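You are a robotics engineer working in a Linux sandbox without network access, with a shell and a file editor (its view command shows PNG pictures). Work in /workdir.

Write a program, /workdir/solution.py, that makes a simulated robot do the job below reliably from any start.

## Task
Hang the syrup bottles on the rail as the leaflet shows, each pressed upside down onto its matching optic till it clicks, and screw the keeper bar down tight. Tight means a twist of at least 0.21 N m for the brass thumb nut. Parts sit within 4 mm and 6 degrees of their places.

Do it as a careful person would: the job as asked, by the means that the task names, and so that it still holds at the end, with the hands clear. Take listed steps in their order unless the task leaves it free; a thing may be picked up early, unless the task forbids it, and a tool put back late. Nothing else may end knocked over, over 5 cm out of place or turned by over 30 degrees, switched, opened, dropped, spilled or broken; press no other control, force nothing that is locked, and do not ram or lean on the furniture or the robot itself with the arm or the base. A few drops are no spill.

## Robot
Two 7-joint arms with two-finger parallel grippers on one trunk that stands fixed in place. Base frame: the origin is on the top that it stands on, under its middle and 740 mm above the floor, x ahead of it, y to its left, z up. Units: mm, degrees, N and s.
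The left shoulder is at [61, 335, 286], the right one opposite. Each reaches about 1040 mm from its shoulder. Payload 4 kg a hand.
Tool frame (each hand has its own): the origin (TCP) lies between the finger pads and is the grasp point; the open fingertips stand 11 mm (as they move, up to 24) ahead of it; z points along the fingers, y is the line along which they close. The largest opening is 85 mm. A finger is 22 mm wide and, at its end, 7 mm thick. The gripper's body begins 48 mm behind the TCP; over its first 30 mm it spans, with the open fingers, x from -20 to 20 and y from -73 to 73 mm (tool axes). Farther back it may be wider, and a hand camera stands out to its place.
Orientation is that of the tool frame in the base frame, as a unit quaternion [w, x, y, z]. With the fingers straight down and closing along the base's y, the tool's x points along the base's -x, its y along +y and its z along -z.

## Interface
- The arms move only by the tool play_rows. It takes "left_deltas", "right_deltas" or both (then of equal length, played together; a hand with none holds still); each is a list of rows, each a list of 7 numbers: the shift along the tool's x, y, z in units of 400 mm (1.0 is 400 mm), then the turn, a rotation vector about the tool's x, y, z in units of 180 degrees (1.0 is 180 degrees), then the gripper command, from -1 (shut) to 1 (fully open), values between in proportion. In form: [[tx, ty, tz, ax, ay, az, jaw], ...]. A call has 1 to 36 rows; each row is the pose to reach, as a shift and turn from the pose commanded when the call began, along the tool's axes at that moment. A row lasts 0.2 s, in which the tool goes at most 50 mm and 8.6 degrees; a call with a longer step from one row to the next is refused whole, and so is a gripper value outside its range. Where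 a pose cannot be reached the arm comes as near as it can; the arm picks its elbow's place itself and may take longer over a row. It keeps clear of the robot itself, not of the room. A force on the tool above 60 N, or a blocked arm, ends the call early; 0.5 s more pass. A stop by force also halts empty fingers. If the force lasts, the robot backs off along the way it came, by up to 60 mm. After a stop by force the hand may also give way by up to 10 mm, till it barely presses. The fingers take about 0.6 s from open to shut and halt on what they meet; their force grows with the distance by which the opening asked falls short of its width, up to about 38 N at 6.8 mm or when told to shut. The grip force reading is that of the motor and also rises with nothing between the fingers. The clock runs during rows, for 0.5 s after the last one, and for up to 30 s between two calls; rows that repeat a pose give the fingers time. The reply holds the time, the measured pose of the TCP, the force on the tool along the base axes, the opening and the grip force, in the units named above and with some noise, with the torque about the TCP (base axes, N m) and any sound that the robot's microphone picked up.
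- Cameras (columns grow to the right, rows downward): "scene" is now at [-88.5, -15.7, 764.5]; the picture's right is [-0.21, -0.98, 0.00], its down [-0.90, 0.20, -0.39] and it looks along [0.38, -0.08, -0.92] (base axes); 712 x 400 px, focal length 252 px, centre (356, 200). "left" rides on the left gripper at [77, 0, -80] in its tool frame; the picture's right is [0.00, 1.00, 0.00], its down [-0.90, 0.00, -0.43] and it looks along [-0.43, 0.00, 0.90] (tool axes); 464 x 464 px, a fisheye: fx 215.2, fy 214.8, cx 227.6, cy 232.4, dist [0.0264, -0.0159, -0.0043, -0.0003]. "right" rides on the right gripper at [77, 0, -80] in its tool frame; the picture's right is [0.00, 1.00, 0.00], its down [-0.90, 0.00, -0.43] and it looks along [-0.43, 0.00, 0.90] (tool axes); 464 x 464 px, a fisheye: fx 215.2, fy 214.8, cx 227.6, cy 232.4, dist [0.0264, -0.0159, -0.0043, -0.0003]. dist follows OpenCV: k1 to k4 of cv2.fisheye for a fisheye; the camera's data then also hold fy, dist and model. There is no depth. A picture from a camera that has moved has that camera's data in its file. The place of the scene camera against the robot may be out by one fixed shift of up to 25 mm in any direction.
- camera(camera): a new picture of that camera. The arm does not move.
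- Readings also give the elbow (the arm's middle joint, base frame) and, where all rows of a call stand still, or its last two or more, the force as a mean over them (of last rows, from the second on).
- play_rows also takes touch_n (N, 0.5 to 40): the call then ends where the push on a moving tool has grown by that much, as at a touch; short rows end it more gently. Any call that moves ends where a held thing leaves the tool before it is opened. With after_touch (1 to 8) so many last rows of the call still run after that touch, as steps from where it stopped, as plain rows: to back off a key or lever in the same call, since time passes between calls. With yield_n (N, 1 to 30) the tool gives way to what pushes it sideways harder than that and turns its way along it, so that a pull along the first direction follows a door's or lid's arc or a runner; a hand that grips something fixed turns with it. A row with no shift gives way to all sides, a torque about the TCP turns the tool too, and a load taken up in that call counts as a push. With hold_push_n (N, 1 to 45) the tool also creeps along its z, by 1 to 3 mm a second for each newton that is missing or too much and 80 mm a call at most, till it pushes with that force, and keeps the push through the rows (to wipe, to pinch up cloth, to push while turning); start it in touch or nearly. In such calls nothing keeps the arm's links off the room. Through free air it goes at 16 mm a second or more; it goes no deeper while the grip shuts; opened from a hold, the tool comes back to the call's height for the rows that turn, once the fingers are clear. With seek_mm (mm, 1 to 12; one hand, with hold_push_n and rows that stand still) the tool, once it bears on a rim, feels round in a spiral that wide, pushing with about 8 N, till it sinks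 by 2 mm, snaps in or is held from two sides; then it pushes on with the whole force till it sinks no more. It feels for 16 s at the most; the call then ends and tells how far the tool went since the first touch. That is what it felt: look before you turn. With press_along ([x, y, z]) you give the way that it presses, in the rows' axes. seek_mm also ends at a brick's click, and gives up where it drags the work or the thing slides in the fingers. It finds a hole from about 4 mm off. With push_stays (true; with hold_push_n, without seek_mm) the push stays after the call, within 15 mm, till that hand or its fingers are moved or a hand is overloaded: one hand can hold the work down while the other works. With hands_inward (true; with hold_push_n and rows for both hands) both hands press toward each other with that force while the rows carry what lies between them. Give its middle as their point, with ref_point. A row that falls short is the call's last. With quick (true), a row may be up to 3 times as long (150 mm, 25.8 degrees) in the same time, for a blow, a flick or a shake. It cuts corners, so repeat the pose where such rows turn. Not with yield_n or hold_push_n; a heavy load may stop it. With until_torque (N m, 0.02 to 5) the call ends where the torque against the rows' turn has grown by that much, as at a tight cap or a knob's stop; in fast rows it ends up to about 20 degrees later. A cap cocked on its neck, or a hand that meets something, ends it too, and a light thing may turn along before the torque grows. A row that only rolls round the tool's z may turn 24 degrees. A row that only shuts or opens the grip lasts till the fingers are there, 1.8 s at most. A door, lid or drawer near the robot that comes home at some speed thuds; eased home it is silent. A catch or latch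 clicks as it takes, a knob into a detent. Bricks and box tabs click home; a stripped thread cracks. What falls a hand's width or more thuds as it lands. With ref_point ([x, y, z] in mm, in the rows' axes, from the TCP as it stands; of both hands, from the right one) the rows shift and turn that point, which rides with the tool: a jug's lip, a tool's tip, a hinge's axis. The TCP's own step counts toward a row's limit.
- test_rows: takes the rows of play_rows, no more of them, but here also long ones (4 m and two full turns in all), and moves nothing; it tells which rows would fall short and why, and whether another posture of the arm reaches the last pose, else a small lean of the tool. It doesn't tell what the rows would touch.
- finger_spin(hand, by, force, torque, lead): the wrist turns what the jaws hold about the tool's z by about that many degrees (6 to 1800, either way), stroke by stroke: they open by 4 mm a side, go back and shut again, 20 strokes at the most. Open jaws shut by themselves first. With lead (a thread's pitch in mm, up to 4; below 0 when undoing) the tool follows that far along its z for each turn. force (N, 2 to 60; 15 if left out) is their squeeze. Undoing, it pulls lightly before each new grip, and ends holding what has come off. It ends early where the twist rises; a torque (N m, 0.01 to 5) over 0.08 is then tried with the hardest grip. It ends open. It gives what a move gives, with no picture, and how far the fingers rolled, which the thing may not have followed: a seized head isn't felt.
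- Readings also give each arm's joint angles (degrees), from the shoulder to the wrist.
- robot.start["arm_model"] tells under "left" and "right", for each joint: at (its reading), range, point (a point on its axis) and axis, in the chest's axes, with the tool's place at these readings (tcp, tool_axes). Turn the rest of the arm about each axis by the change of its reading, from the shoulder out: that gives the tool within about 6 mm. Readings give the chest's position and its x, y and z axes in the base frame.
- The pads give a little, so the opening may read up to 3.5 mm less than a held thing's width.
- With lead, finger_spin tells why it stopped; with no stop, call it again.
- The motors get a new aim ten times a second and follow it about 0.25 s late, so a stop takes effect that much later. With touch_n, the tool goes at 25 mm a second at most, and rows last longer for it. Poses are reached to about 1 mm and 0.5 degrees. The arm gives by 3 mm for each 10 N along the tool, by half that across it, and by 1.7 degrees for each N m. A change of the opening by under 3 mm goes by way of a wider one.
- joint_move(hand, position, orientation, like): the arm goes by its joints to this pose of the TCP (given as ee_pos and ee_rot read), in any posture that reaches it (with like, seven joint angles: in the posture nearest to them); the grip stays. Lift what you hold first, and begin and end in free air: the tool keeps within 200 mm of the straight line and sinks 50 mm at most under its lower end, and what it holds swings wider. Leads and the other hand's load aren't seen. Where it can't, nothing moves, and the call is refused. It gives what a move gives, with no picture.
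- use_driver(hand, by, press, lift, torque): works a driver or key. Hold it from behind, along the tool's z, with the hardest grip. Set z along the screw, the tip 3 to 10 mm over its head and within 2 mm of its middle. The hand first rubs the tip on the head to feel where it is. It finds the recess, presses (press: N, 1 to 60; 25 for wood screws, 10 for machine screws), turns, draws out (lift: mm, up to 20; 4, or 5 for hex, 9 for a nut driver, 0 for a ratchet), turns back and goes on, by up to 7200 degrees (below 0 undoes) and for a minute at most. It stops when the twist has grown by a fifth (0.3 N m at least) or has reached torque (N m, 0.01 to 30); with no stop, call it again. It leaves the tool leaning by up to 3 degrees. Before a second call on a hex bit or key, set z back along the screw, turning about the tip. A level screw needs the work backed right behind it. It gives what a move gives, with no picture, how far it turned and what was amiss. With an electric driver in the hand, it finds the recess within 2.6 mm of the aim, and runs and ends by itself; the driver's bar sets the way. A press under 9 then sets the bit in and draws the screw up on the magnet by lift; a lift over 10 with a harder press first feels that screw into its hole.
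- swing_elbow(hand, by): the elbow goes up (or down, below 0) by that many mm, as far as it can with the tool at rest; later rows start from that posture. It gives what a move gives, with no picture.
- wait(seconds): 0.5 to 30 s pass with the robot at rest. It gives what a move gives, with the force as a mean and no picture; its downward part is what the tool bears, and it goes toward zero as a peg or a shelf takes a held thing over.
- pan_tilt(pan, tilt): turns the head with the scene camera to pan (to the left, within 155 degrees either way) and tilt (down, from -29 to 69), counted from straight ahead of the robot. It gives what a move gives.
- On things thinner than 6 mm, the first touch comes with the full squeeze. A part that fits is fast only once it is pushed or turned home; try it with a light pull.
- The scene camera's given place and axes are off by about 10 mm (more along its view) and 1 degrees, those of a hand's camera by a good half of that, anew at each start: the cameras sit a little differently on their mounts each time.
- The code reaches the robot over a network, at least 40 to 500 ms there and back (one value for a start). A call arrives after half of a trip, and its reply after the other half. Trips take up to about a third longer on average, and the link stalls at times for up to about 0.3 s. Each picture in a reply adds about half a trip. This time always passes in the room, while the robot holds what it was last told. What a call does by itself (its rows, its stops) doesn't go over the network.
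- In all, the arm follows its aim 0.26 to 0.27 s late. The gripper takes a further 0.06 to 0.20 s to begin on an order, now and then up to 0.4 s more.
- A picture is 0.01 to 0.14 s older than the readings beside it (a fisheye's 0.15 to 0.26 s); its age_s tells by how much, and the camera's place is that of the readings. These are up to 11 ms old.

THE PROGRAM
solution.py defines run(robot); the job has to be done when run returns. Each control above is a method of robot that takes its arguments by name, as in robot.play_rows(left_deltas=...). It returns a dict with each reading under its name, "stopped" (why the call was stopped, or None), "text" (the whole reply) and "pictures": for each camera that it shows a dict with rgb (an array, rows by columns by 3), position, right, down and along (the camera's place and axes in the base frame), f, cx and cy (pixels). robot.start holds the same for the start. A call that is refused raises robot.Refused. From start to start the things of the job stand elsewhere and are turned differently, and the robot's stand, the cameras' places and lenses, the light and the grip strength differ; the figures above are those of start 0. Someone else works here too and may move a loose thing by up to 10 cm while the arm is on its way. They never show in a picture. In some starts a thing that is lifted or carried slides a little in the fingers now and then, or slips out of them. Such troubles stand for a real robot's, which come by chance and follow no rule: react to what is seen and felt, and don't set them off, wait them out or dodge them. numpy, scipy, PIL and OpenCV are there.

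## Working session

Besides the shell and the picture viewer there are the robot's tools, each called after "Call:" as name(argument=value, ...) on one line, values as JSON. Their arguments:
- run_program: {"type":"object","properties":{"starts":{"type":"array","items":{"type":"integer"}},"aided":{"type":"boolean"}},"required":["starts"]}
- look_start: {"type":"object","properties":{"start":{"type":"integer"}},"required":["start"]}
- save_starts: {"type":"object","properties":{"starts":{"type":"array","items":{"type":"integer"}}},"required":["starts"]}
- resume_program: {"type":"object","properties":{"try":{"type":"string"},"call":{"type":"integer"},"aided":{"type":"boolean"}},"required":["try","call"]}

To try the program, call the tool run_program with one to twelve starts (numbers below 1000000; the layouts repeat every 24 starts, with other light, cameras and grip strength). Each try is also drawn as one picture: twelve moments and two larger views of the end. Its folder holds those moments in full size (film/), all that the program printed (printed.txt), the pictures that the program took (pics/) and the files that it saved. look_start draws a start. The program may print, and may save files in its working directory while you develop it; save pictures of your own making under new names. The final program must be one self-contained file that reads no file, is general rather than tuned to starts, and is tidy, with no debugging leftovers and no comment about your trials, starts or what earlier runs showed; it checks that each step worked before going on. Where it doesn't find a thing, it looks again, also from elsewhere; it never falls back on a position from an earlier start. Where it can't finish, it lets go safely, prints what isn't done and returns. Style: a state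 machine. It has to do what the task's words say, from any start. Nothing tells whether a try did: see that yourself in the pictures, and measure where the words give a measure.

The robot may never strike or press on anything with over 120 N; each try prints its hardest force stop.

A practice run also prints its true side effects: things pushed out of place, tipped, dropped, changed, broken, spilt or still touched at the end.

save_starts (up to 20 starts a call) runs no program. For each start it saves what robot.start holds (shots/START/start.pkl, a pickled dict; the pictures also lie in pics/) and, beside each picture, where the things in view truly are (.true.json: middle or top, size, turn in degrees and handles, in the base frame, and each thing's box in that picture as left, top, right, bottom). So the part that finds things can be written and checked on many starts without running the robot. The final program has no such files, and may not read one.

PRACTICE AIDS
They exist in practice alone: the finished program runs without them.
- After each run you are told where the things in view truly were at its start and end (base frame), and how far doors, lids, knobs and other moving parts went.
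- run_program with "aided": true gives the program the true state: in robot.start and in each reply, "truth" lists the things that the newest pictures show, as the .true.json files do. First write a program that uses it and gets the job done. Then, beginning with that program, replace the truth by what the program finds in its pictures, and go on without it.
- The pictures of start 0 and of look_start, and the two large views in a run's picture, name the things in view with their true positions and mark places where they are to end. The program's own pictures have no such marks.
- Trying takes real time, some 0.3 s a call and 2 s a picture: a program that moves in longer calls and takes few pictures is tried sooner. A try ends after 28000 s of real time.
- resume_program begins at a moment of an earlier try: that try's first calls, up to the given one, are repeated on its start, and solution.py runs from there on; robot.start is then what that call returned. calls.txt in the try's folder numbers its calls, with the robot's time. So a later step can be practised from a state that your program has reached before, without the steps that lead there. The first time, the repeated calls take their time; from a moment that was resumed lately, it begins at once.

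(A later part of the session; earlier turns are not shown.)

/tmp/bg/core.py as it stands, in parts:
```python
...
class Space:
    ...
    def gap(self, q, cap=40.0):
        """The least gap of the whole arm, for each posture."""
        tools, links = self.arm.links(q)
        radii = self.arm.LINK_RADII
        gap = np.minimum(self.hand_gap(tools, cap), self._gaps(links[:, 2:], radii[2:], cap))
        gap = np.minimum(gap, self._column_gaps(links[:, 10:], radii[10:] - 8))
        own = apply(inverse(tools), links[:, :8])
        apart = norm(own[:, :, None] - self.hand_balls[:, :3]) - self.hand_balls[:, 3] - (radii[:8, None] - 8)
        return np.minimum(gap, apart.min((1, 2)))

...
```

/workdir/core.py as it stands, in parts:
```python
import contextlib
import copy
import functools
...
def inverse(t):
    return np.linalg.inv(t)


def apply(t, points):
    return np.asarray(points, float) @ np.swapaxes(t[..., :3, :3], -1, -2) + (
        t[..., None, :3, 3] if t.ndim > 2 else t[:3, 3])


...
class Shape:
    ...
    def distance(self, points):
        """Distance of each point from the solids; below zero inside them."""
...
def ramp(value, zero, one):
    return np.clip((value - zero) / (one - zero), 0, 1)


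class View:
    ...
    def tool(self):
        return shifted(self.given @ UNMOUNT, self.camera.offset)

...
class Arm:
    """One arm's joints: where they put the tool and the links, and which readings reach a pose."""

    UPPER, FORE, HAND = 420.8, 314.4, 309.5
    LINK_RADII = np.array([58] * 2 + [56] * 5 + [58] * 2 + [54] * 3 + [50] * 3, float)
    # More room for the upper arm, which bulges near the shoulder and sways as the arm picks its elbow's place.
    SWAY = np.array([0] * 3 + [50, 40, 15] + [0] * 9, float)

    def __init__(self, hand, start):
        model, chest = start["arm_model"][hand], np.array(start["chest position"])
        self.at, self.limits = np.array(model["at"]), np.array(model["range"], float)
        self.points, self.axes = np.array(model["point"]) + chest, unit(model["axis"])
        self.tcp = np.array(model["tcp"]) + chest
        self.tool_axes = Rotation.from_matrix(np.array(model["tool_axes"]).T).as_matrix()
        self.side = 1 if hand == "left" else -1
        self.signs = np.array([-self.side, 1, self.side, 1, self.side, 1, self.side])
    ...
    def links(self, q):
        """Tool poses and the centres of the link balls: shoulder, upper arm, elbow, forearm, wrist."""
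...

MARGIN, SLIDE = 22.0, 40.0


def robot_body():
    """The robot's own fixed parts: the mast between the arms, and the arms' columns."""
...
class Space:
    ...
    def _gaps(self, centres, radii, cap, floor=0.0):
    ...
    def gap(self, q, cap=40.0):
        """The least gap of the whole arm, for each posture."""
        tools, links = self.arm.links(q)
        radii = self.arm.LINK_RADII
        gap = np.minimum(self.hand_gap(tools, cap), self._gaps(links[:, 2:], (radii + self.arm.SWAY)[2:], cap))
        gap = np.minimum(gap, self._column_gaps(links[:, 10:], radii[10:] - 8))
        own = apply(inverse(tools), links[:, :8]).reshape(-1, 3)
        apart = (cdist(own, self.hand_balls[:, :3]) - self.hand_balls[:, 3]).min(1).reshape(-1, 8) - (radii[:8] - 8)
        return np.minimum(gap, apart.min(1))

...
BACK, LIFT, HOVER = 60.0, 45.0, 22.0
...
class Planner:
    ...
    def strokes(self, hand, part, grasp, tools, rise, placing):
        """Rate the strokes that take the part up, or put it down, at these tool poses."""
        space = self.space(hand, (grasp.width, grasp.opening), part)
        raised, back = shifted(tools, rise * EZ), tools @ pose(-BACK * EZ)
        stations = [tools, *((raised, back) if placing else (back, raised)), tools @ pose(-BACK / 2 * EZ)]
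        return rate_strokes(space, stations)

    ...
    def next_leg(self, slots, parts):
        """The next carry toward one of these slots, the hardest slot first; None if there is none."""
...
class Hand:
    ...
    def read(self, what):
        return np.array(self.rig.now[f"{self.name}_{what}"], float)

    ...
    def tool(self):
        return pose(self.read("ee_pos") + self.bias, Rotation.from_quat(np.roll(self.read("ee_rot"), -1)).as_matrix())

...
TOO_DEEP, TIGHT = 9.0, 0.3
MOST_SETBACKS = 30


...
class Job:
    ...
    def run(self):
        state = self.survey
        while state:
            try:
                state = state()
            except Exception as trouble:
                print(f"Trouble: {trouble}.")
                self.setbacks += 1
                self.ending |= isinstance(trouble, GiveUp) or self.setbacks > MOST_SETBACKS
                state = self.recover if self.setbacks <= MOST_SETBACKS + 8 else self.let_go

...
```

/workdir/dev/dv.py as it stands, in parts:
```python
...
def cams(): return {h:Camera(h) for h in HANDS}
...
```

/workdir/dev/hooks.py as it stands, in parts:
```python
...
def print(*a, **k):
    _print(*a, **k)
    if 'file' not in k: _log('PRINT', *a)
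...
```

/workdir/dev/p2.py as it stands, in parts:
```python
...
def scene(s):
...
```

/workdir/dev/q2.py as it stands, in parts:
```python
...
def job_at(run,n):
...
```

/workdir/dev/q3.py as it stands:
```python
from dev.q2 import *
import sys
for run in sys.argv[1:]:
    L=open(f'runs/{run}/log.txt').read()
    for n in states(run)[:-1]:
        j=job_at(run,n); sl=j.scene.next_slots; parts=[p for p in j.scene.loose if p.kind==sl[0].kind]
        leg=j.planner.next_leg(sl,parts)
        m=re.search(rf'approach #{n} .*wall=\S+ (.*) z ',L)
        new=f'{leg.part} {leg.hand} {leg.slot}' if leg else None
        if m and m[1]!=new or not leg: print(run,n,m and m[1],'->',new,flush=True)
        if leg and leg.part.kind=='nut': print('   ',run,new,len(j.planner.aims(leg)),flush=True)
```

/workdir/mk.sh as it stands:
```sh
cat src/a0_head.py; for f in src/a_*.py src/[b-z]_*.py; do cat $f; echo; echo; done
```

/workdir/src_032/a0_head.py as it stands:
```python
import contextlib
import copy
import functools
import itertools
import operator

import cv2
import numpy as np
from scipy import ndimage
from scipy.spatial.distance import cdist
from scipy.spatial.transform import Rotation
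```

```bash
cd /workdir; export OMP_NUM_THREADS=1 OPENBLAS_NUM_THREADS=1
cat > dev/e1.py <<'EOF'
from dev.ed import *
sub('e_arm','''    # More room for the upper arm, which bulges near the shoulder and sways as the arm picks its elbow's place.
    SWAY = np.array([0] * 3 + [50, 40, 15] + [0] * 9, float)
''','')
sub('f_plan','self._gaps(links[:, 2:], (radii + self.arm.SWAY)[2:], cap))','self._gaps(links[:, 2:], radii[2:], cap))')
sub('f_plan','''        own = apply(inverse(tools), links[:, :8])''','''        sway = SWAY * ramp(np.atleast_2d(q)[:, 3], 75, 55)
        for stand in (thing for thing in self.obstacles if thing.kind == "stand" and sway.any()):
            over = stand.shape.distance(apply(inverse(stand.at), links[:, 3:6].reshape(-1, 3)))
            gap = np.minimum(gap, (over.reshape(-1, 3) - radii[3:6]).min(1) - sway)
        own = apply(inverse(tools), links[:, :8])''')
sub('f_plan','MARGIN, SLIDE = 22.0, 40.0\n','MARGIN, SLIDE = 22.0, 40.0\n# How far an outstretched upper arm may sink, as the arm picks its elbow\'s place itself.\nSWAY = 50.0\n')
EOF
python -m dev.e1; sh mk.sh > core.py; python dev/lint.py core.py
sed -i 's/for n in states(run)\[:-1\]:/for n in states(run)[3:-3]:/' dev/q3.py
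(timeout 70 python -m dev.q3 032_start100 032_start96 > /tmp/a.txt 2>&1 &) ; timeout 70 python -m dev.q3 032_start101 032_start103 032_start97 > /tmp/b.txt 2>&1; sleep 3; cat /tmp/a.txt /tmp/b.txt
python - <<'EOF'
from dev.q2 import *
j=job_at('032_start100',298); sl=j.scene.next_slots; leg=j.planner.next_leg(sl,[p for p in j.scene.loose if p.kind=='bottle'])
i,me,Q=j.planner.strokes(leg.hand,leg.part,leg.grasp,(leg.part.at@leg.grip)[None],LIFT,False); print(leg.part,leg.hand,me.max(),Q[me.argmax()])
EOF
```

```text
undefined set()
unused []
long lines 0 max 120
red bottle right 12.892678252284638 [ -92.74  -69.23 -114.42   50.05  122.82  -87.5  -135.75]
```

```bash
cd /workdir; export OMP_NUM_THREADS=1 OPENBLAS_NUM_THREADS=1; sed -i 's/^SWAY = 50.0/SWAY = 65.0/' src/f_plan.py; sh mk.sh > core.py; echo '    print(run,"done",flush=True)' >> dev/q3.py
(timeout 80 python -m dev.q3 032_start100 032_start96 032_start98 > /tmp/a.txt 2>&1 &) ; timeout 80 python -m dev.q3 032_start101 032_start103 032_start97 > /tmp/b.txt 2>&1
python - <<'EOF'
from dev.q2 import *
j=job_at('032_start100',298); sl=j.scene.next_slots; leg=j.planner.next_leg(sl,[p for p in j.scene.loose if p.kind=='bottle'])
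i,me,Q=j.planner.strokes(leg.hand,leg.part,leg.grasp,(leg.part.at@leg.grip)[None],LIFT,False); print(leg.part,leg.hand,me.max(),Q[me.argmax()])
EOF
cat /tmp/a.txt /tmp/b.txt
```

```text
red bottle left 20.59287156652266 [-61.61  41.04 -25.01 126.69 161.35 -44.41 147.77]
032_start100 298 red bottle right None -> red bottle left None
032_start100 done
032_start96 done
032_start101 done
032_start103 done
```

```bash
cd /workdir; export OMP_NUM_THREADS=1 OPENBLAS_NUM_THREADS=1; for r in runs/0{23,24,30}_*; do echo -n "$(grep 'wall=' $r/log.txt | tail -1 | awk '{print $3}')$(grep -c 'PRINT Done' $r/log.txt | sed 's/0/!/;s/1//') "; done; echo
cat > dev/e1.py <<'EOF'
from dev.ed import *
sub('p_job','MOST_SETBACKS = 30\n','MOST_SETBACKS, MOST_SECONDS = 30, 4500\n')
sub('p_job','''        while state:
            try:
''','''        while state:
            self.ending |= self.rig.now["time"] > MOST_SECONDS
            try:
''')
sub('a0_head','import contextlib\n','''"""Hangs the syrup bottles on the rail: brackets, optics, bottles, sleeves, keeper bar and nuts, in the leaflet's order.

The parts are found by fitting models of them to the hand cameras' pictures. The file runs from geometry and shapes
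through seeing, planning and moving to the state machine, Job, at its end. Units are mm, degrees, N and s.
"""
import contextlib
''')
EOF
python -m dev.e1; sh mk.sh > core.py; python dev/lint.py core.py; python - <<'EOF'
s=open('core.py').read().rstrip()+'\n'; open('solution.py','w').write(s)
EOF
python -c "import solution"; tail -4 solution.py; wc -l solution.py; cp solution.py dev/final_034.py; rm -rf src_034; cp -r src src_034; pkill -f dev.q3; free -m
```

```text
t=1908 t=1749 t=1421! t=722! t=2619! t=1648 t=2066 t=1653 t=1621 t=1663 t=2048 t=1716 t=1595 t=2097! t=1811 t=1661 t=1601 t=1671 t=7024 t=1661! t=1822 t=2778 t=1755 t=1563 
undefined set()
unused []
long lines 0 max 120


def run(robot):
    Job(robot).run()
2708 solution.py
               total        used        free      shared  buff/cache   available
Mem:            3984         432        3473          13         317        3552
Swap:              0           0           0
```

Call:
run_program(starts=[104,105,106,107,108,118,120,124])

```text
start 104: the program ran to its end; ended at 1723 s after 670 calls; force stops 0; side effects: none; picture: runs/034_start104/film.png
truly, at the start (base frame, mm): rail bracket middle [348.0, -641.0, 21.0], turned 30.0 degrees; red optic middle [413.0, -474.0, 52.0], turned 89.0 degrees; rail bracket middle [280.0, -315.0, 21.0], turned -160.0 degrees; yellow optic middle [213.0, -571.0, 52.0], turned -169.0 degrees; rail bracket middle [307.0, -217.0, 21.0], turned 100.0 degrees; green optic middle [324.0, -483.0, 52.0], turned 55.0 degrees; spacer sleeve middle [284.0, 77.0, 23.0], turned -171.0 degrees; spacer sleeve middle [324.0, -388.0, 23.0], turned 37.0 degrees; keeper bar middle [424.0, -239.0, 16.0], turned 92.0 degrees; red syrup bottle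 middle [262.0, 180.0, 75.0], turned -57.0 degrees; yellow syrup bottle middle [414.0, -1.0, 75.0], turned -90.0 degrees; green syrup bottle middle [156.0, 5.0, 75.0], turned -113.0 degrees; brass thumb nut middle [323.0, -66.0, 9.0], turned 39.0 degrees; brass thumb nut middle [307.0, -130.0, 9.0], turned -90.0 degrees
truly, at the end (base frame, mm): rail bracket middle [157.0, -152.0, 67.0], turned 90.0 degrees; red optic middle [193.0, -329.0, 72.0], turned 90.0 degrees; rail bracket middle [157.0, -240.0, 67.0], turned 90.0 degrees; yellow optic middle [193.0, -240.0, 72.0], turned 90.0 degrees; rail bracket middle [157.0, -329.0, 67.0], turned 90.0 degrees; green optic middle [193.0, -152.0, 72.0], turned 90.0 degrees; spacer sleeve middle [201.0, -395.0, 231.0], turned 69.0 degrees; spacer sleeve middle [201.0, -85.0, 231.0], turned 97.0 degrees; keeper bar middle [200.0, -239.0, 258.0], turned 90.0 degrees; red syrup bottle middle [207.0, -329.0, 175.0], turned 91.0 degrees; yellow syrup bottle middle [207.0, -240.0, 175.0], turned 92.0 degrees; green syrup bottle middle [207.0, -152.0, 175.0], turned 92.0 degrees; brass thumb nut middle [200.0, -85.0, 271.0], turned 6.0 degrees; brass thumb nut middle [200.0, -395.0, 271.0], turned -152.0 degrees; leaflet middle [-7.0, -632.0, 133.0], turned 108.0 degrees
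Trouble: the fingers no longer hold the bracket.
The bracket has left the fingers.
The nut is not where it was.
Done: the bottles hang, and both nuts are tight.

start 105: the program ran to its end; ended at 775 s after 310 calls; force stops 0; side effects: none; picture: runs/034_start105/film.png
truly, at the start (base frame, mm): rail bracket middle [220.0, -499.0, 21.0], turned 19.0 degrees; red optic middle [357.0, -569.0, 52.0], turned -170.0 degrees; rail bracket middle [435.0, -508.0, 21.0], turned 137.0 degrees; yellow optic middle [221.0, -587.0, 52.0], turned -178.0 degrees; rail bracket middle [306.0, -183.0, 21.0], turned 43.0 degrees; green optic middle [403.0, -690.0, 52.0], turned 50.0 degrees; spacer sleeve middle [96.0, -49.0, 23.0], turned -178.0 degrees; spacer sleeve middle [266.0, 104.0, 23.0], turned -59.0 degrees; keeper bar middle [364.0, -338.0, 12.0], turned 87.0 degrees; red syrup bottle middle [374.0, 139.0, 75.0], turned -117.0 degrees; yellow syrup bottle middle [372.0, 0.0, 75.0], turned -56.0 degrees; green syrup bottle middle [311.0, -91.0, 75.0], turned -61.0 degrees; brass thumb nut middle [276.0, -324.0, 9.0], turned 165.0 degrees; brass thumb nut middle [273.0, 24.0, 9.0], turned 113.0 degrees
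truly, at the end (base frame, mm): rail bracket middle [183.0, -170.0, 29.0], turned 89.0 degrees; red optic middle [357.0, -569.0, 52.0], turned -170.0 degrees; rail bracket middle [157.0, -240.0, 67.0], turned 90.0 degrees; yellow optic middle [221.0, -587.0, 52.0], turned -178.0 degrees; rail bracket middle [157.0, -328.0, 67.0], turned 90.0 degrees; green optic middle [403.0, -690.0, 52.0], turned 50.0 degrees; spacer sleeve middle [96.0, -49.0, 23.0], turned -178.0 degrees; spacer sleeve middle [266.0, 104.0, 23.0], turned -59.0 degrees; keeper bar middle [364.0, -338.0, 12.0], turned 87.0 degrees; red syrup bottle middle [374.0, 139.0, 75.0], turned -117.0 degrees; yellow syrup bottle middle [372.0, 0.0, 75.0], turned -56.0 degrees; green syrup bottle middle [311.0, -91.0, 75.0], turned -61.0 degrees; brass thumb nut middle [276.0, -324.0, 9.0], turned 165.0 degrees; brass thumb nut middle [273.0, 24.0, 9.0], turned 113.0 degrees; leaflet middle [20.0, -638.0, 133.0], turned 109.0 degrees
Trouble: the bracket did not go home.
Trouble: the bracket did not go home.
Trouble: the bracket did not go home.
Trouble: the left arm was stopped: stopped (left hand): the held thing left the tool; the commanded pose is now the measured one.
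The bracket has left the fingers.
Trouble: the bracket was not found.
Not done: left bracket, green optic, yellow optic, red optic, green bottle, yellow bottle, red bottle, right sleeve, left sleeve, bar, right nut, left nut.

start 106: the program ran to its end; ended at 1770 s after 651 calls; force stops 0; side effects: none; picture: runs/034_start106/film.png
truly, at the start (base frame, mm): rail bracket middle [303.0, -581.0, 21.0], turned -47.0 degrees; red optic middle [108.0, -530.0, 52.0], turned 24.0 degrees; rail bracket middle [334.0, -185.0, 21.0], turned -59.0 degrees; yellow optic middle [334.0, -503.0, 52.0], turned 83.0 degrees; rail bracket middle [420.0, -535.0, 21.0], turned 126.0 degrees; green optic middle [314.0, -278.0, 52.0], turned 72.0 degrees; spacer sleeve middle [292.0, -112.0, 23.0], turned 64.0 degrees; spacer sleeve middle [297.0, 21.0, 23.0], turned 49.0 degrees; keeper bar middle [419.0, -269.0, 16.0], turned 88.0 degrees; red syrup bottle middle [319.0, 152.0, 75.0], turned -107.0 degrees; yellow syrup bottle middle [334.0, -47.0, 75.0], turned -70.0 degrees; green syrup bottle middle [127.0, 13.0, 75.0], turned -76.0 degrees; brass thumb nut middle [104.0, 105.0, 9.0], turned 21.0 degrees; brass thumb nut middle [221.0, 105.0, 9.0], turned 2.0 degrees
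truly, at the end (base frame, mm): rail bracket middle [157.0, -329.0, 67.0], turned 90.0 degrees; red optic middle [193.0, -329.0, 72.0], turned 90.0 degrees; rail bracket middle [157.0, -241.0, 67.0], turned 90.0 degrees; yellow optic middle [193.0, -241.0, 72.0], turned 90.0 degrees; rail bracket middle [157.0, -153.0, 67.0], turned 90.0 degrees; green optic middle [193.0, -153.0, 72.0], turned 90.0 degrees; spacer sleeve middle [201.0, -85.0, 231.0], turned 34.0 degrees; spacer sleeve middle [200.0, -395.0, 231.0], turned -42.0 degrees; keeper bar middle [201.0, -240.0, 258.0], turned 90.0 degrees; red syrup bottle middle [207.0, -329.0, 175.0], turned 91.0 degrees; yellow syrup bottle middle [207.0, -241.0, 175.0], turned 92.0 degrees; green syrup bottle middle [207.0, -153.0, 175.0], turned 91.0 degrees; brass thumb nut middle [200.0, -395.0, 271.0], turned -87.0 degrees; brass thumb nut middle [200.0, -85.0, 271.0], turned -30.0 degrees; leaflet middle [-112.0, -620.0, 133.0], turned 91.0 degrees
Done: the bottles hang, and both nuts are tight.

start 107: the program ran to its end; ended at 1527 s after 628 calls; force stops 0; side effects: none; picture: runs/034_start107/film.png
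truly, at the start (base frame, mm): rail bracket middle [413.0, -573.0, 21.0], turned -145.0 degrees; red optic middle [201.0, -549.0, 52.0], turned 32.0 degrees; rail bracket middle [298.0, -314.0, 21.0], turned -53.0 degrees; yellow optic middle [317.0, -454.0, 52.0], turned 3.0 degrees; rail bracket middle [297.0, -222.0, 21.0], turned 90.0 degrees; green optic middle [287.0, -576.0, 52.0], turned -77.0 degrees; spacer sleeve middle [146.0, 164.0, 23.0], turned -144.0 degrees; spacer sleeve middle [345.0, 5.0, 23.0], turned 21.0 degrees; keeper bar middle [399.0, -271.0, 16.0], turned 90.0 degrees; red syrup bottle middle [380.0, 140.0, 75.0], turned -98.0 degrees; yellow syrup bottle middle [285.0, -2.0, 75.0], turned -88.0 degrees; green syrup bottle middle [100.0, 60.0, 75.0], turned -108.0 degrees; brass thumb nut middle [415.0, -28.0, 9.0], turned 73.0 degrees; brass thumb nut middle [304.0, -141.0, 9.0], turned -115.0 degrees
truly, at the end (base frame, mm): rail bracket middle [157.0, -153.0, 67.0], turned 90.0 degrees; red optic middle [193.0, -329.0, 72.0], turned 90.0 degrees; rail bracket middle [157.0, -241.0, 67.0], turned 90.0 degrees; yellow optic middle [193.0, -241.0, 72.0], turned 90.0 degrees; rail bracket middle [157.0, -328.0, 67.0], turned 90.0 degrees; green optic middle [193.0, -153.0, 72.0], turned 90.0 degrees; spacer sleeve middle [201.0, -395.0, 231.0], turned 65.0 degrees; spacer sleeve middle [200.0, -84.0, 231.0], turned -10.0 degrees; keeper bar middle [200.0, -240.0, 258.0], turned 90.0 degrees; red syrup bottle middle [207.0, -328.0, 175.0], turned 90.0 degrees; yellow syrup bottle middle [207.0, -240.0, 175.0], turned 90.0 degrees; green syrup bottle middle [207.0, -153.0, 175.0], turned 90.0 degrees; brass thumb nut middle [200.0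, -85.0, 271.0], turned 22.0 degrees; brass thumb nut middle [200.0, -395.0, 271.0], turned 148.0 degrees; leaflet middle [-83.0, -617.0, 133.0], turned 94.0 degrees
Done: the bottles hang, and both nuts are tight.

start 108: the program ran to its end; ended at 1713 s after 648 calls; force stops 0; side effects: none; picture: runs/034_start108/film.png
truly, at the start (base frame, mm): rail bracket middle [363.0, -426.0, 21.0], turned -90.0 degrees; red optic middle [354.0, -646.0, 52.0], turned -89.0 degrees; rail bracket middle [335.0, -218.0, 21.0], turned -121.0 degrees; yellow optic middle [161.0, -559.0, 52.0], turned 166.0 degrees; rail bracket middle [290.0, -303.0, 21.0], turned -39.0 degrees; green optic middle [376.0, -537.0, 52.0], turned -136.0 degrees; spacer sleeve middle [350.0, -43.0, 23.0], turned 138.0 degrees; spacer sleeve middle [176.0, 100.0, 23.0], turned 125.0 degrees; keeper bar middle [424.0, -237.0, 16.0], turned 90.0 degrees; red syrup bottle middle [390.0, 118.0, 75.0], turned -90.0 degrees; yellow syrup bottle middle [297.0, 69.0, 75.0], turned -74.0 degrees; green syrup bottle middle [189.0, -6.0, 75.0], turned -96.0 degrees; brass thumb nut middle [323.0, -113.0, 9.0], turned -38.0 degrees; brass thumb nut middle [40.0, 132.0, 9.0], turned 173.0 degrees
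truly, at the end (base frame, mm): rail bracket middle [157.0, -329.0, 67.0], turned 90.0 degrees; red optic middle [193.0, -329.0, 72.0], turned 90.0 degrees; rail bracket middle [157.0, -153.0, 67.0], turned 90.0 degrees; yellow optic middle [193.0, -241.0, 72.0], turned 90.0 degrees; rail bracket middle [157.0, -241.0, 67.0], turned 90.0 degrees; green optic middle [193.0, -153.0, 72.0], turned 90.0 degrees; spacer sleeve middle [200.0, -395.0, 231.0], turned 77.0 degrees; spacer sleeve middle [200.0, -85.0, 231.0], turned 125.0 degrees; keeper bar middle [200.0, -239.0, 258.0], turned 90.0 degrees; red syrup bottle middle [207.0, -329.0, 175.0], turned 91.0 degrees; yellow syrup bottle middle [207.0, -241.0, 175.0], turned 90.0 degrees; green syrup bottle middle [207.0, -153.0, 175.0], turned 90.0 degrees; brass thumb nut middle [200.0, -85.0, 271.0], turned -76.0 degrees; brass thumb nut middle [200.0, -395.0, 271.0], turned 154.0 degrees; leaflet middle [-76.0, -628.0, 133.0], turned 79.0 degrees
Done: the bottles hang, and both nuts are tight.

start 118: the program ran to its end; ended at 1742 s after 651 calls; force stops 0; side effects: none; picture: runs/034_start118/film.png
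truly, at the start (base frame, mm): rail bracket middle [377.0, -438.0, 21.0], turned -55.0 degrees; red optic middle [267.0, -434.0, 52.0], turned 164.0 degrees; rail bracket middle [140.0, -395.0, 21.0], turned 42.0 degrees; yellow optic middle [340.0, -332.0, 52.0], turned -67.0 degrees; rail bracket middle [316.0, 72.0, 21.0], turned 171.0 degrees; green optic middle [290.0, -229.0, 52.0], turned -103.0 degrees; spacer sleeve middle [187.0, 322.0, 23.0], turned 49.0 degrees; spacer sleeve middle [409.0, 206.0, 23.0], turned 87.0 degrees; keeper bar middle [440.0, 4.0, 11.0], turned 90.0 degrees; red syrup bottle middle [379.0, 348.0, 75.0], turned -57.0 degrees; yellow syrup bottle middle [335.0, 246.0, 75.0], turned -74.0 degrees; green syrup bottle middle [147.0, 221.0, 75.0], turned -99.0 degrees; brass thumb nut middle [290.0, 131.0, 9.0], turned -149.0 degrees; brass thumb nut middle [57.0, 208.0, 9.0], turned -135.0 degrees
truly, at the end (base frame, mm): rail bracket middle [157.0, -40.0, 67.0], turned 90.0 degrees; red optic middle [193.0, -128.0, 72.0], turned 90.0 degrees; rail bracket middle [157.0, 49.0, 67.0], turned 90.0 degrees; yellow optic middle [193.0, -41.0, 72.0], turned 90.0 degrees; rail bracket middle [157.0, -128.0, 67.0], turned 90.0 degrees; green optic middle [193.0, 49.0, 72.0], turned 90.0 degrees; spacer sleeve middle [201.0, -195.0, 231.0], turned 39.0 degrees; spacer sleeve middle [200.0, 114.0, 231.0], turned 86.0 degrees; keeper bar middle [200.0, -41.0, 258.0], turned 90.0 degrees; red syrup bottle middle [207.0, -127.0, 175.0], turned 91.0 degrees; yellow syrup bottle middle [207.0, -40.0, 175.0], turned 90.0 degrees; green syrup bottle middle [207.0, 48.0, 175.0], turned 88.0 degrees; brass thumb nut middle [200.0, -195.0,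 271.0], turned -171.0 degrees; brass thumb nut middle [200.0, 115.0, 271.0], turned -171.0 degrees; leaflet middle [-113.0, -397.0, 133.0], turned 89.0 degrees
Done: the bottles hang, and both nuts are tight.

start 120: the program ran to its end; ended at 1490 s after 632 calls; force stops 0; side effects: none; picture: runs/034_start120/film.png
truly, at the start (base frame, mm): rail bracket middle [246.0, -11.0, 21.0], turned 49.0 degrees; red optic middle [60.0, -439.0, 52.0], turned -72.0 degrees; rail bracket middle [359.0, -473.0, 21.0], turned -17.0 degrees; yellow optic middle [238.0, -279.0, 52.0], turned -122.0 degrees; rail bracket middle [11.0, -229.0, 21.0], turned -31.0 degrees; green optic middle [297.0, -400.0, 52.0], turned -175.0 degrees; spacer sleeve middle [396.0, 17.0, 23.0], turned -89.0 degrees; spacer sleeve middle [298.0, 242.0, 23.0], turned -108.0 degrees; keeper bar middle [339.0, -95.0, 16.0], turned 92.0 degrees; red syrup bottle middle [197.0, 312.0, 75.0], turned -127.0 degrees; yellow syrup bottle middle [240.0, 95.0, 75.0], turned -71.0 degrees; green syrup bottle middle [216.0, 202.0, 75.0], turned -112.0 degrees; brass thumb nut middle [21.0, 151.0, 9.0], turned 150.0 degrees; brass thumb nut middle [234.0, -138.0, 9.0], turned 43.0 degrees
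truly, at the end (base frame, mm): rail bracket middle [107.0, -2.0, 67.0], turned 90.0 degrees; red optic middle [143.0, -178.0, 72.0], turned 90.0 degrees; rail bracket middle [107.0, -178.0, 67.0], turned 90.0 degrees; yellow optic middle [143.0, -91.0, 72.0], turned 90.0 degrees; rail bracket middle [107.0, -91.0, 67.0], turned 90.0 degrees; green optic middle [143.0, -2.0, 72.0], turned 90.0 degrees; spacer sleeve middle [150.0, -245.0, 231.0], turned -89.0 degrees; spacer sleeve middle [150.0, 65.0, 231.0], turned -80.0 degrees; keeper bar middle [150.0, -91.0, 258.0], turned 90.0 degrees; red syrup bottle middle [157.0, -177.0, 175.0], turned 91.0 degrees; yellow syrup bottle middle [157.0, -91.0, 175.0], turned 90.0 degrees; green syrup bottle middle [157.0, -2.0, 175.0], turned 90.0 degrees; brass thumb nut middle [150.0, 65.0, 271.0], turned 111.0 degrees; brass thumb nut middle [150.0, -245.0, 271.0], turned 51.0 degrees; leaflet middle [-129.0, -462.0, 133.0], turned 91.0 degrees
Done: the bottles hang, and both nuts are tight.

start 124: the program ran to its end; ended at 1818 s after 729 calls; force stops 0; side effects: none; picture: runs/034_start124/film.png
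truly, at the start (base frame, mm): rail bracket middle [348.0, -428.0, 21.0], turned -131.0 degrees; red optic middle [279.0, -355.0, 52.0], turned 9.0 degrees; rail bracket middle [368.0, -353.0, 21.0], turned -109.0 degrees; yellow optic middle [151.0, -597.0, 52.0], turned -100.0 degrees; rail bracket middle [240.0, -28.0, 21.0], turned -130.0 degrees; green optic middle [167.0, -370.0, 52.0], turned 72.0 degrees; spacer sleeve middle [266.0, 57.0, 23.0], turned -52.0 degrees; spacer sleeve middle [46.0, 233.0, 23.0], turned 46.0 degrees; keeper bar middle [390.0, -85.0, 11.0], turned 90.0 degrees; red syrup bottle middle [279.0, 297.0, 75.0], turned -112.0 degrees; yellow syrup bottle middle [334.0, 190.0, 75.0], turned -78.0 degrees; green syrup bottle middle [25.0, 157.0, 75.0], turned -111.0 degrees; brass thumb nut middle [294.0, -120.0, 9.0], turned 21.0 degrees; brass thumb nut middle [260.0, 207.0, 9.0], turned -100.0 degrees
truly, at the end (base frame, mm): rail bracket middle [107.0, -90.0, 67.0], turned 90.0 degrees; red optic middle [143.0, -178.0, 72.0], turned 90.0 degrees; rail bracket middle [107.0, -2.0, 67.0], turned 90.0 degrees; yellow optic middle [143.0, -90.0, 72.0], turned 90.0 degrees; rail bracket middle [107.0, -178.0, 67.0], turned 90.0 degrees; green optic middle [143.0, -3.0, 72.0], turned 90.0 degrees; spacer sleeve middle [150.0, -245.0, 231.0], turned -53.0 degrees; spacer sleeve middle [151.0, 65.0, 231.0], turned 17.0 degrees; keeper bar middle [150.0, -91.0, 258.0], turned 90.0 degrees; red syrup bottle middle [157.0, -177.0, 175.0], turned 90.0 degrees; yellow syrup bottle middle [157.0, -89.0, 175.0], turned 89.0 degrees; green syrup bottle middle [157.0, -2.0, 175.0], turned 90.0 degrees; brass thumb nut middle [150.0, -245.0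, 271.0], turned -150.0 degrees; brass thumb nut middle [150.0, 65.0, 271.0], turned -107.0 degrees; leaflet middle [-98.0, -405.0, 133.0], turned 90.0 degrees
Trouble: the red bottle has slid in the fingers.
Trouble: the bar has slid in the fingers.
Trouble: the bar did not go home.
Done: the bottles hang, and both nuts are tight.
```

```bash
cd /workdir; export OMP_NUM_THREADS=1 OPENBLAS_NUM_THREADS=1
cat > dev/q6.py <<'EOF'
from dev.ld import *
import sys
run=sys.argv[1]
P=sorted(glob.glob(f'runs/{run}/pics/*t.png')); C=cams()
for i,p in enumerate(P):
    v=lv(p,C); print(i,os.path.basename(p),v.tool[:3,3].round(1),v.tool[:3,2].round(2),v.tool[:3,0].round(2))
EOF
python -m dev.q6 034_start105; cat runs/034_start105/calls.txt | awk '{printf "%s:%s:%s ", $1,$2,substr($4,1,4)}' | cut -c1-6000
```

```text
0 000_left.png [454.3 -75.7 348.4] [ 0. -0. -1.] [-1. -0. -0.]
1 000_right.png [ 323.2 -436.1  455.4] [ 0. -0. -1.] [-1. -0. -0.]
2 007_right.png [ 309.8 -289.6  335.7] [ 0.  0. -1.] [-1.  0. -0.]
3 012_right.png [ 289.6 -619.7  336. ] [ 0. -0. -1.] [-1. -0. -0.]
4 020_right.png [ 210.  -569.9  341. ] [-0.  0. -1.] [0. 1. 0.]
5 034_left.png [310.6 -70.5 335.3] [ 0. -0. -1.] [-1. -0. -0.]
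6 039_left.png [291.1 209.1 334.9] [ 0. -0. -1.] [-1. -0. -0.]
7 044_left.png [200.4  88.8 339.5] [ 0.  0. -1.] [-0. -1. -0.]
8 056_right.png [ 355.  -234.4   76.5] [-0.53  0.55 -0.64] [ 0.44 -0.47 -0.76]
9 066_right.png [ 182.5 -328.5  140. ] [-0.76 -0.   -0.65] [ 0.65  0.   -0.76]
10 069_right.png [ 183.3 -327.5  128.1] [-0.77  0.   -0.64] [ 0.64  0.   -0.77]
11 085_right.png [ 230.5 -328.   117.8] [-0.77  0.   -0.64] [ 0.64 -0.   -0.77]
12 088_right.png [ 477.8 -462.9   85.5] [-0.44 -0.47 -0.77] [ 0.52  0.56 -0.64]
13 099_right.png [ 181.1 -240.1  141.5] [-0.64 -0.   -0.77] [ 0.77  0.   -0.64]
14 102_right.png [ 181.  -240.   129.8] [-0.64  0.   -0.77] [ 0.77  0.   -0.64]
15 117_right.png [ 218.4 -239.3  126.3] [-0.64 -0.   -0.77] [ 0.77 -0.01 -0.64]
16 122_right.png [ 253.8 -488.2   91.2] [-0.47 -0.16 -0.87] [ 0.82  0.28 -0.5 ]
17 136_right.png [135.8 122.8  84.1] [ 0.43 -0.25 -0.87] [-0.75  0.43 -0.5 ]
18 142_right.png [108.6 138.   92.3] [ 0.43 -0.25 -0.87] [-0.75  0.44 -0.49]
19 155_left.png [163.  107.1  95.5] [-0.29  0.17 -0.94] [-0.81  0.48  0.34]
20 167_left.png [ 159.  -156.6  141.8] [ 0.    0.34 -0.94] [-0.    0.94  0.34]
21 170_left.png [ 159.9 -157.3  128.2] [ 0.    0.34 -0.94] [0.   0.94 0.34]
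22 186_left.png [ 160.1 -157.7  134.5] [ 0.    0.34 -0.94] [-0.    0.94  0.34]
23 190_left.png [ 158.5 -156.4  141.6] [ 0.    0.34 -0.94] [-0.    0.94  0.34]
24 193_left.png [ 159.8 -157.3  129.3] [ 0.    0.34 -0.94] [-0.    0.94  0.34]
25 209_left.png [ 158.  -158.2  135.1] [-0.    0.34 -0.94] [0.   0.94 0.34]
26 213_left.png [ 159.3 -156.5  141.7] [-0.    0.34 -0.94] [0.   0.94 0.34]
27 216_left.png [ 158.4 -158.   129.3] [-0.    0.34 -0.94] [0.   0.94 0.34]
28 232_left.png [ 158.6 -157.7  133.5] [ 0.    0.34 -0.94] [-0.    0.94  0.34]
29 242_left.png [ 205.9 -311.7  195.1] [-0.4  -0.15 -0.91] [ 0.85  0.31 -0.42]
30 249_right.png [ 236.2 -835.6  195.5] [-0.06 -0.34 -0.94] [-0.16 -0.93  0.34]
31 253_right.png [ 453.7 -777.1  195.8] [ 0.26 -0.22 -0.94] [ 0.72 -0.6   0.34]
32 257_right.png [ 436.2 -760.2  195.4] [ 0.26 -0.22 -0.94] [-0.72  0.6  -0.34]
33 263_right.png [ 480.8 -652.2  195.7] [ 0.  0. -1.] [0.5  0.87 0.  ]
34 268_right.png [ 310.8 -138.2  195.9] [-0.32 -0.11 -0.94] [ 0.88  0.33 -0.34]
35 271_right.png [ 493.2 -235.4  195.2] [ 0. -0. -1.] [1.   0.01 0.  ]
36 279_left.png [ 226.6 -207.   195.2] [ 0.32 -0.11 -0.94] [-0.88  0.32 -0.34]
37 284_left.png [   6.6 -206.8  195.2] [ 0.32 -0.12 -0.94] [-0.88  0.32 -0.34]
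38 290_left.png [209.2 385.4 195.4] [-0.34 -0.   -0.94] [ 0.94  0.   -0.34]
39 294_left.png [489.1 321.5 194.7] [-0. -0. -1.] [ 0.94 -0.34 -0.  ]
40 297_left.png [473.2 434.5 194.7] [ 0.01  0.   -1.  ] [0.17 0.98 0.  ]
41 303_left.png [280.1  54.1 202.7] [ 0.  0. -1.] [-0.94  0.34 -0.  ]
42 313_right.png [ 23.  104.  196.1] [ 0.26 -0.22 -0.94] [-0.72  0.61 -0.34]
43 319_right.png [ 336.2 -526.8  207.9] [-0.32  0.12 -0.94] [-0.88  0.32  0.34]
44 325_right.png [ 477.1 -242.1  195.8] [-0. -0. -1.] [-0.17 -0.99  0.  ]
45 334_left.png [513.1 433.  194.9] [-0.32 -0.12 -0.94] [ 0.88  0.32 -0.34]
46 339_right.png [ 116.3 -526.3  207.5] [-0.32  0.12 -0.94] [-0.89  0.32  0.34]
47 345_left.png [342.2 241.1 202.5] [ 0. -0. -1.] [ 0.5  -0.86  0.01]
48 349_left.png [ 83.5 180.1 195.1] [ 0.06  0.34 -0.94] [-0.16 -0.93 -0.34]
49 358_right.png [ 219.2 -760.3  195.6] [ 0.34  0.   -0.94] [-0.94  0.   -0.34]
1:3.1:join 2:5.5:join 3:7.3:join 4:9.2:join 5:10.3:wait 6:10.4:came 7:12.3:join 8:14.0:join 9:15.2:wait 10:15.3:came 11:20.7:join 12:25.8:join 13:30.8:join 14:31.9:wait 15:32.0:came 16:34.0:join 17:36.0:join 18:38.5:join 19:41.0:join 20:44.4:join 21:46.9:join 22:49.4:join 23:52.2:join 24:53.4:wait 25:53.5:came 26:55.3:join 27:57.0:join 28:58.1:wait 29:58.2:came 30:62.3:join 31:66.0:join 32:67.1:wait 33:67.2:came 34:85.8:join 35:88.6:join 36:91.3:join 37:92.8:play 38:96.9:join 39:101.0:join 40:102.1:wait 41:102.2:came 42:103.3:play 43:105.6:play 44:107.6:play 45:108.6:play 46:110.7:join 47:112.6:join 48:113.7:wait 49:113.8:came 50:115.2:play 51:116.4:wait 52:116.5:came 53:117.9:play 54:118.9:play 55:120.0:play 56:121.0:play 57:122.1:play 58:123.1:play 59:124.2:play 60:127.8:play 61:130.5:play 62:132.6:play 63:134.2:play 64:135.4:wait 65:135.5:came 66:138.9:join 67:140.0:wait 68:140.1:came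 69:141.2:play 70:143.5:play 71:145.0:play 72:146.1:play 73:148.8:join 74:150.5:join 75:152.4:join 76:153.5:wait 77:153.6:came 78:155.0:play 79:156.1:wait 80:156.3:came 81:157.6:play 82:158.6:play 83:159.7:play 84:160.7:play 85:161.8:play 86:162.8:play 87:163.8:play 88:167.4:play 89:170.1:play 90:171.8:play 91:173.4:play 92:174.6:wait 93:174.7:came 94:176.8:play 95:179.3:join 96:180.4:wait 97:180.6:came 98:181.7:play 99:184.0:play 100:185.4:play 101:186.5:play 102:192.4:join 103:194.6:join 104:196.7:join 105:198.2:join 106:199.9:join 107:201.4:join 108:202.6:wait 109:202.7:came 110:204.0:play 111:206.9:play 112:208.1:play 113:209.8:play 114:210.9:wait 115:211.0:came 116:213.8:join 117:215.5:join 118:217.9:join 119:220.4:join 120:222.8:join 121:224.0:play 122:227.8:join 123:231.4:join 124:235.0:join 125:236.2:wait 126:236.3:came 127:237.3:play 128:239.8:play 129:241.3:play 130:242.3:play 131:246.5:join 132:248.5:join 133:250.0:join 134:252.0:join 135:253.1:wait 136:253.2:came 137:254.7:play 138:255.8:wait 139:255.9:came 140:257.2:play 141:258.3:play 142:259.4:play 143:260.5:play 144:261.6:play 145:262.6:play 146:263.7:play 147:266.8:play 148:269.5:play 149:272.1:play 150:279.9:play 151:282.8:play 152:283.9:wait 153:284.0:came 154:287.4:play 155:288.6:join 156:289.8:wait 157:289.9:came 158:291.3:play 159:292.4:wait 160:292.5:came 161:293.9:play 162:294.9:play 163:296.0:play 164:297.0:play 165:298.1:play 166:299.1:play 167:300.2:play 168:303.5:play 169:306.1:play 170:308.8:play 171:316.6:play 172:319.5:play 173:320.6:wait 174:320.7:came 175:324.1:play 176:325.3:join 177:326.4:wait 178:326.6:came 179:328.1:play 180:329.2:wait 181:329.3:came 182:330.7:play 183:331.7:play 184:332.8:play 185:333.9:play 186:334.9:play 187:336.0:play 188:337.0:play 189:340.3:play 190:342.9:play 191:345.6:play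 192:353.4:play 193:356.3:play 194:357.4:wait 195:357.5:came 196:361.1:play 197:362.8:join 198:364.0:join 199:365.4:play 200:368.5:play 201:370.1:play 202:375.1:join 203:376.2:wait 204:376.3:came 205:382.4:join 206:384.8:join 207:386.3:play 208:388.5:join 209:390.8:join 210:391.9:wait 211:392.0:came 212:400.2:join 213:401.3:wait 214:401.4:came 215:413.0:join 216:418.2:join 217:419.3:wait 218:419.4:came 219:431.4:join 220:436.4:join 221:441.6:join 222:442.9:wait 223:443.0:came 224:452.4:join 225:455.9:join 226:457.0:wait 227:457.1:came 228:466.1:join 229:467.3:wait 230:467.4:came 231:477.8:join 232:480.0:join 233:487.1:join 234:490.8:join 235:494.4:join 236:495.5:wait 237:495.6:came 238:505.5:join 239:507.5:join 240:508.6:wait 241:508.7:came 242:518.1:join 243:521.0:join 244:523.0:join 245:525.0:join 246:526.2:wait 247:526.3:came 248:536.7:join 249:537.9:wait 250:538.0:came 251:552.9:join 252:554.0:wait 253:554.2:came 254:568.0:join 255:572.4:join 256:576.9:join 257:578.0:wait 258:578.1:came 259:589.6:join 260:592.0:join 261:594.1:join 262:601.3:join 263:603.9:join 264:606.6:join 265:609.4:join 266:610.5:wait 267:610.6:came 268:623.2:join 269:625.8:join 270:628.5:join 271:631.2:join 272:632.3:wait 273:632.4:came 274:648.5:join 275:654.2:join 276:659.9:join 277:661.0:wait 278:661.1:came 279:673.9:join 280:676.3:join 281:678.8:join 282:681.4:join 283:684.8:join 284:688.1:join 285:689.2:wait 286:689.3:came 287:701.8:join 288:704.0:join 289:706.5:join 290:707.6:wait 291:707.8:came 292:720.5:join 293:723.4:join 294:726.1:join 295:727.2:wait 296:727.4:came 297:740.0:join 298:742.5:join 299:743.6:wait 300:743.7:came 301:757.5:join 302:760.1:join 303:763.1:join 304:765.9:join 305:767.9:join 306:769.9:join 307:771.0:wait 308:771.1:came 309:773.2:join 310:775.3:join 
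```

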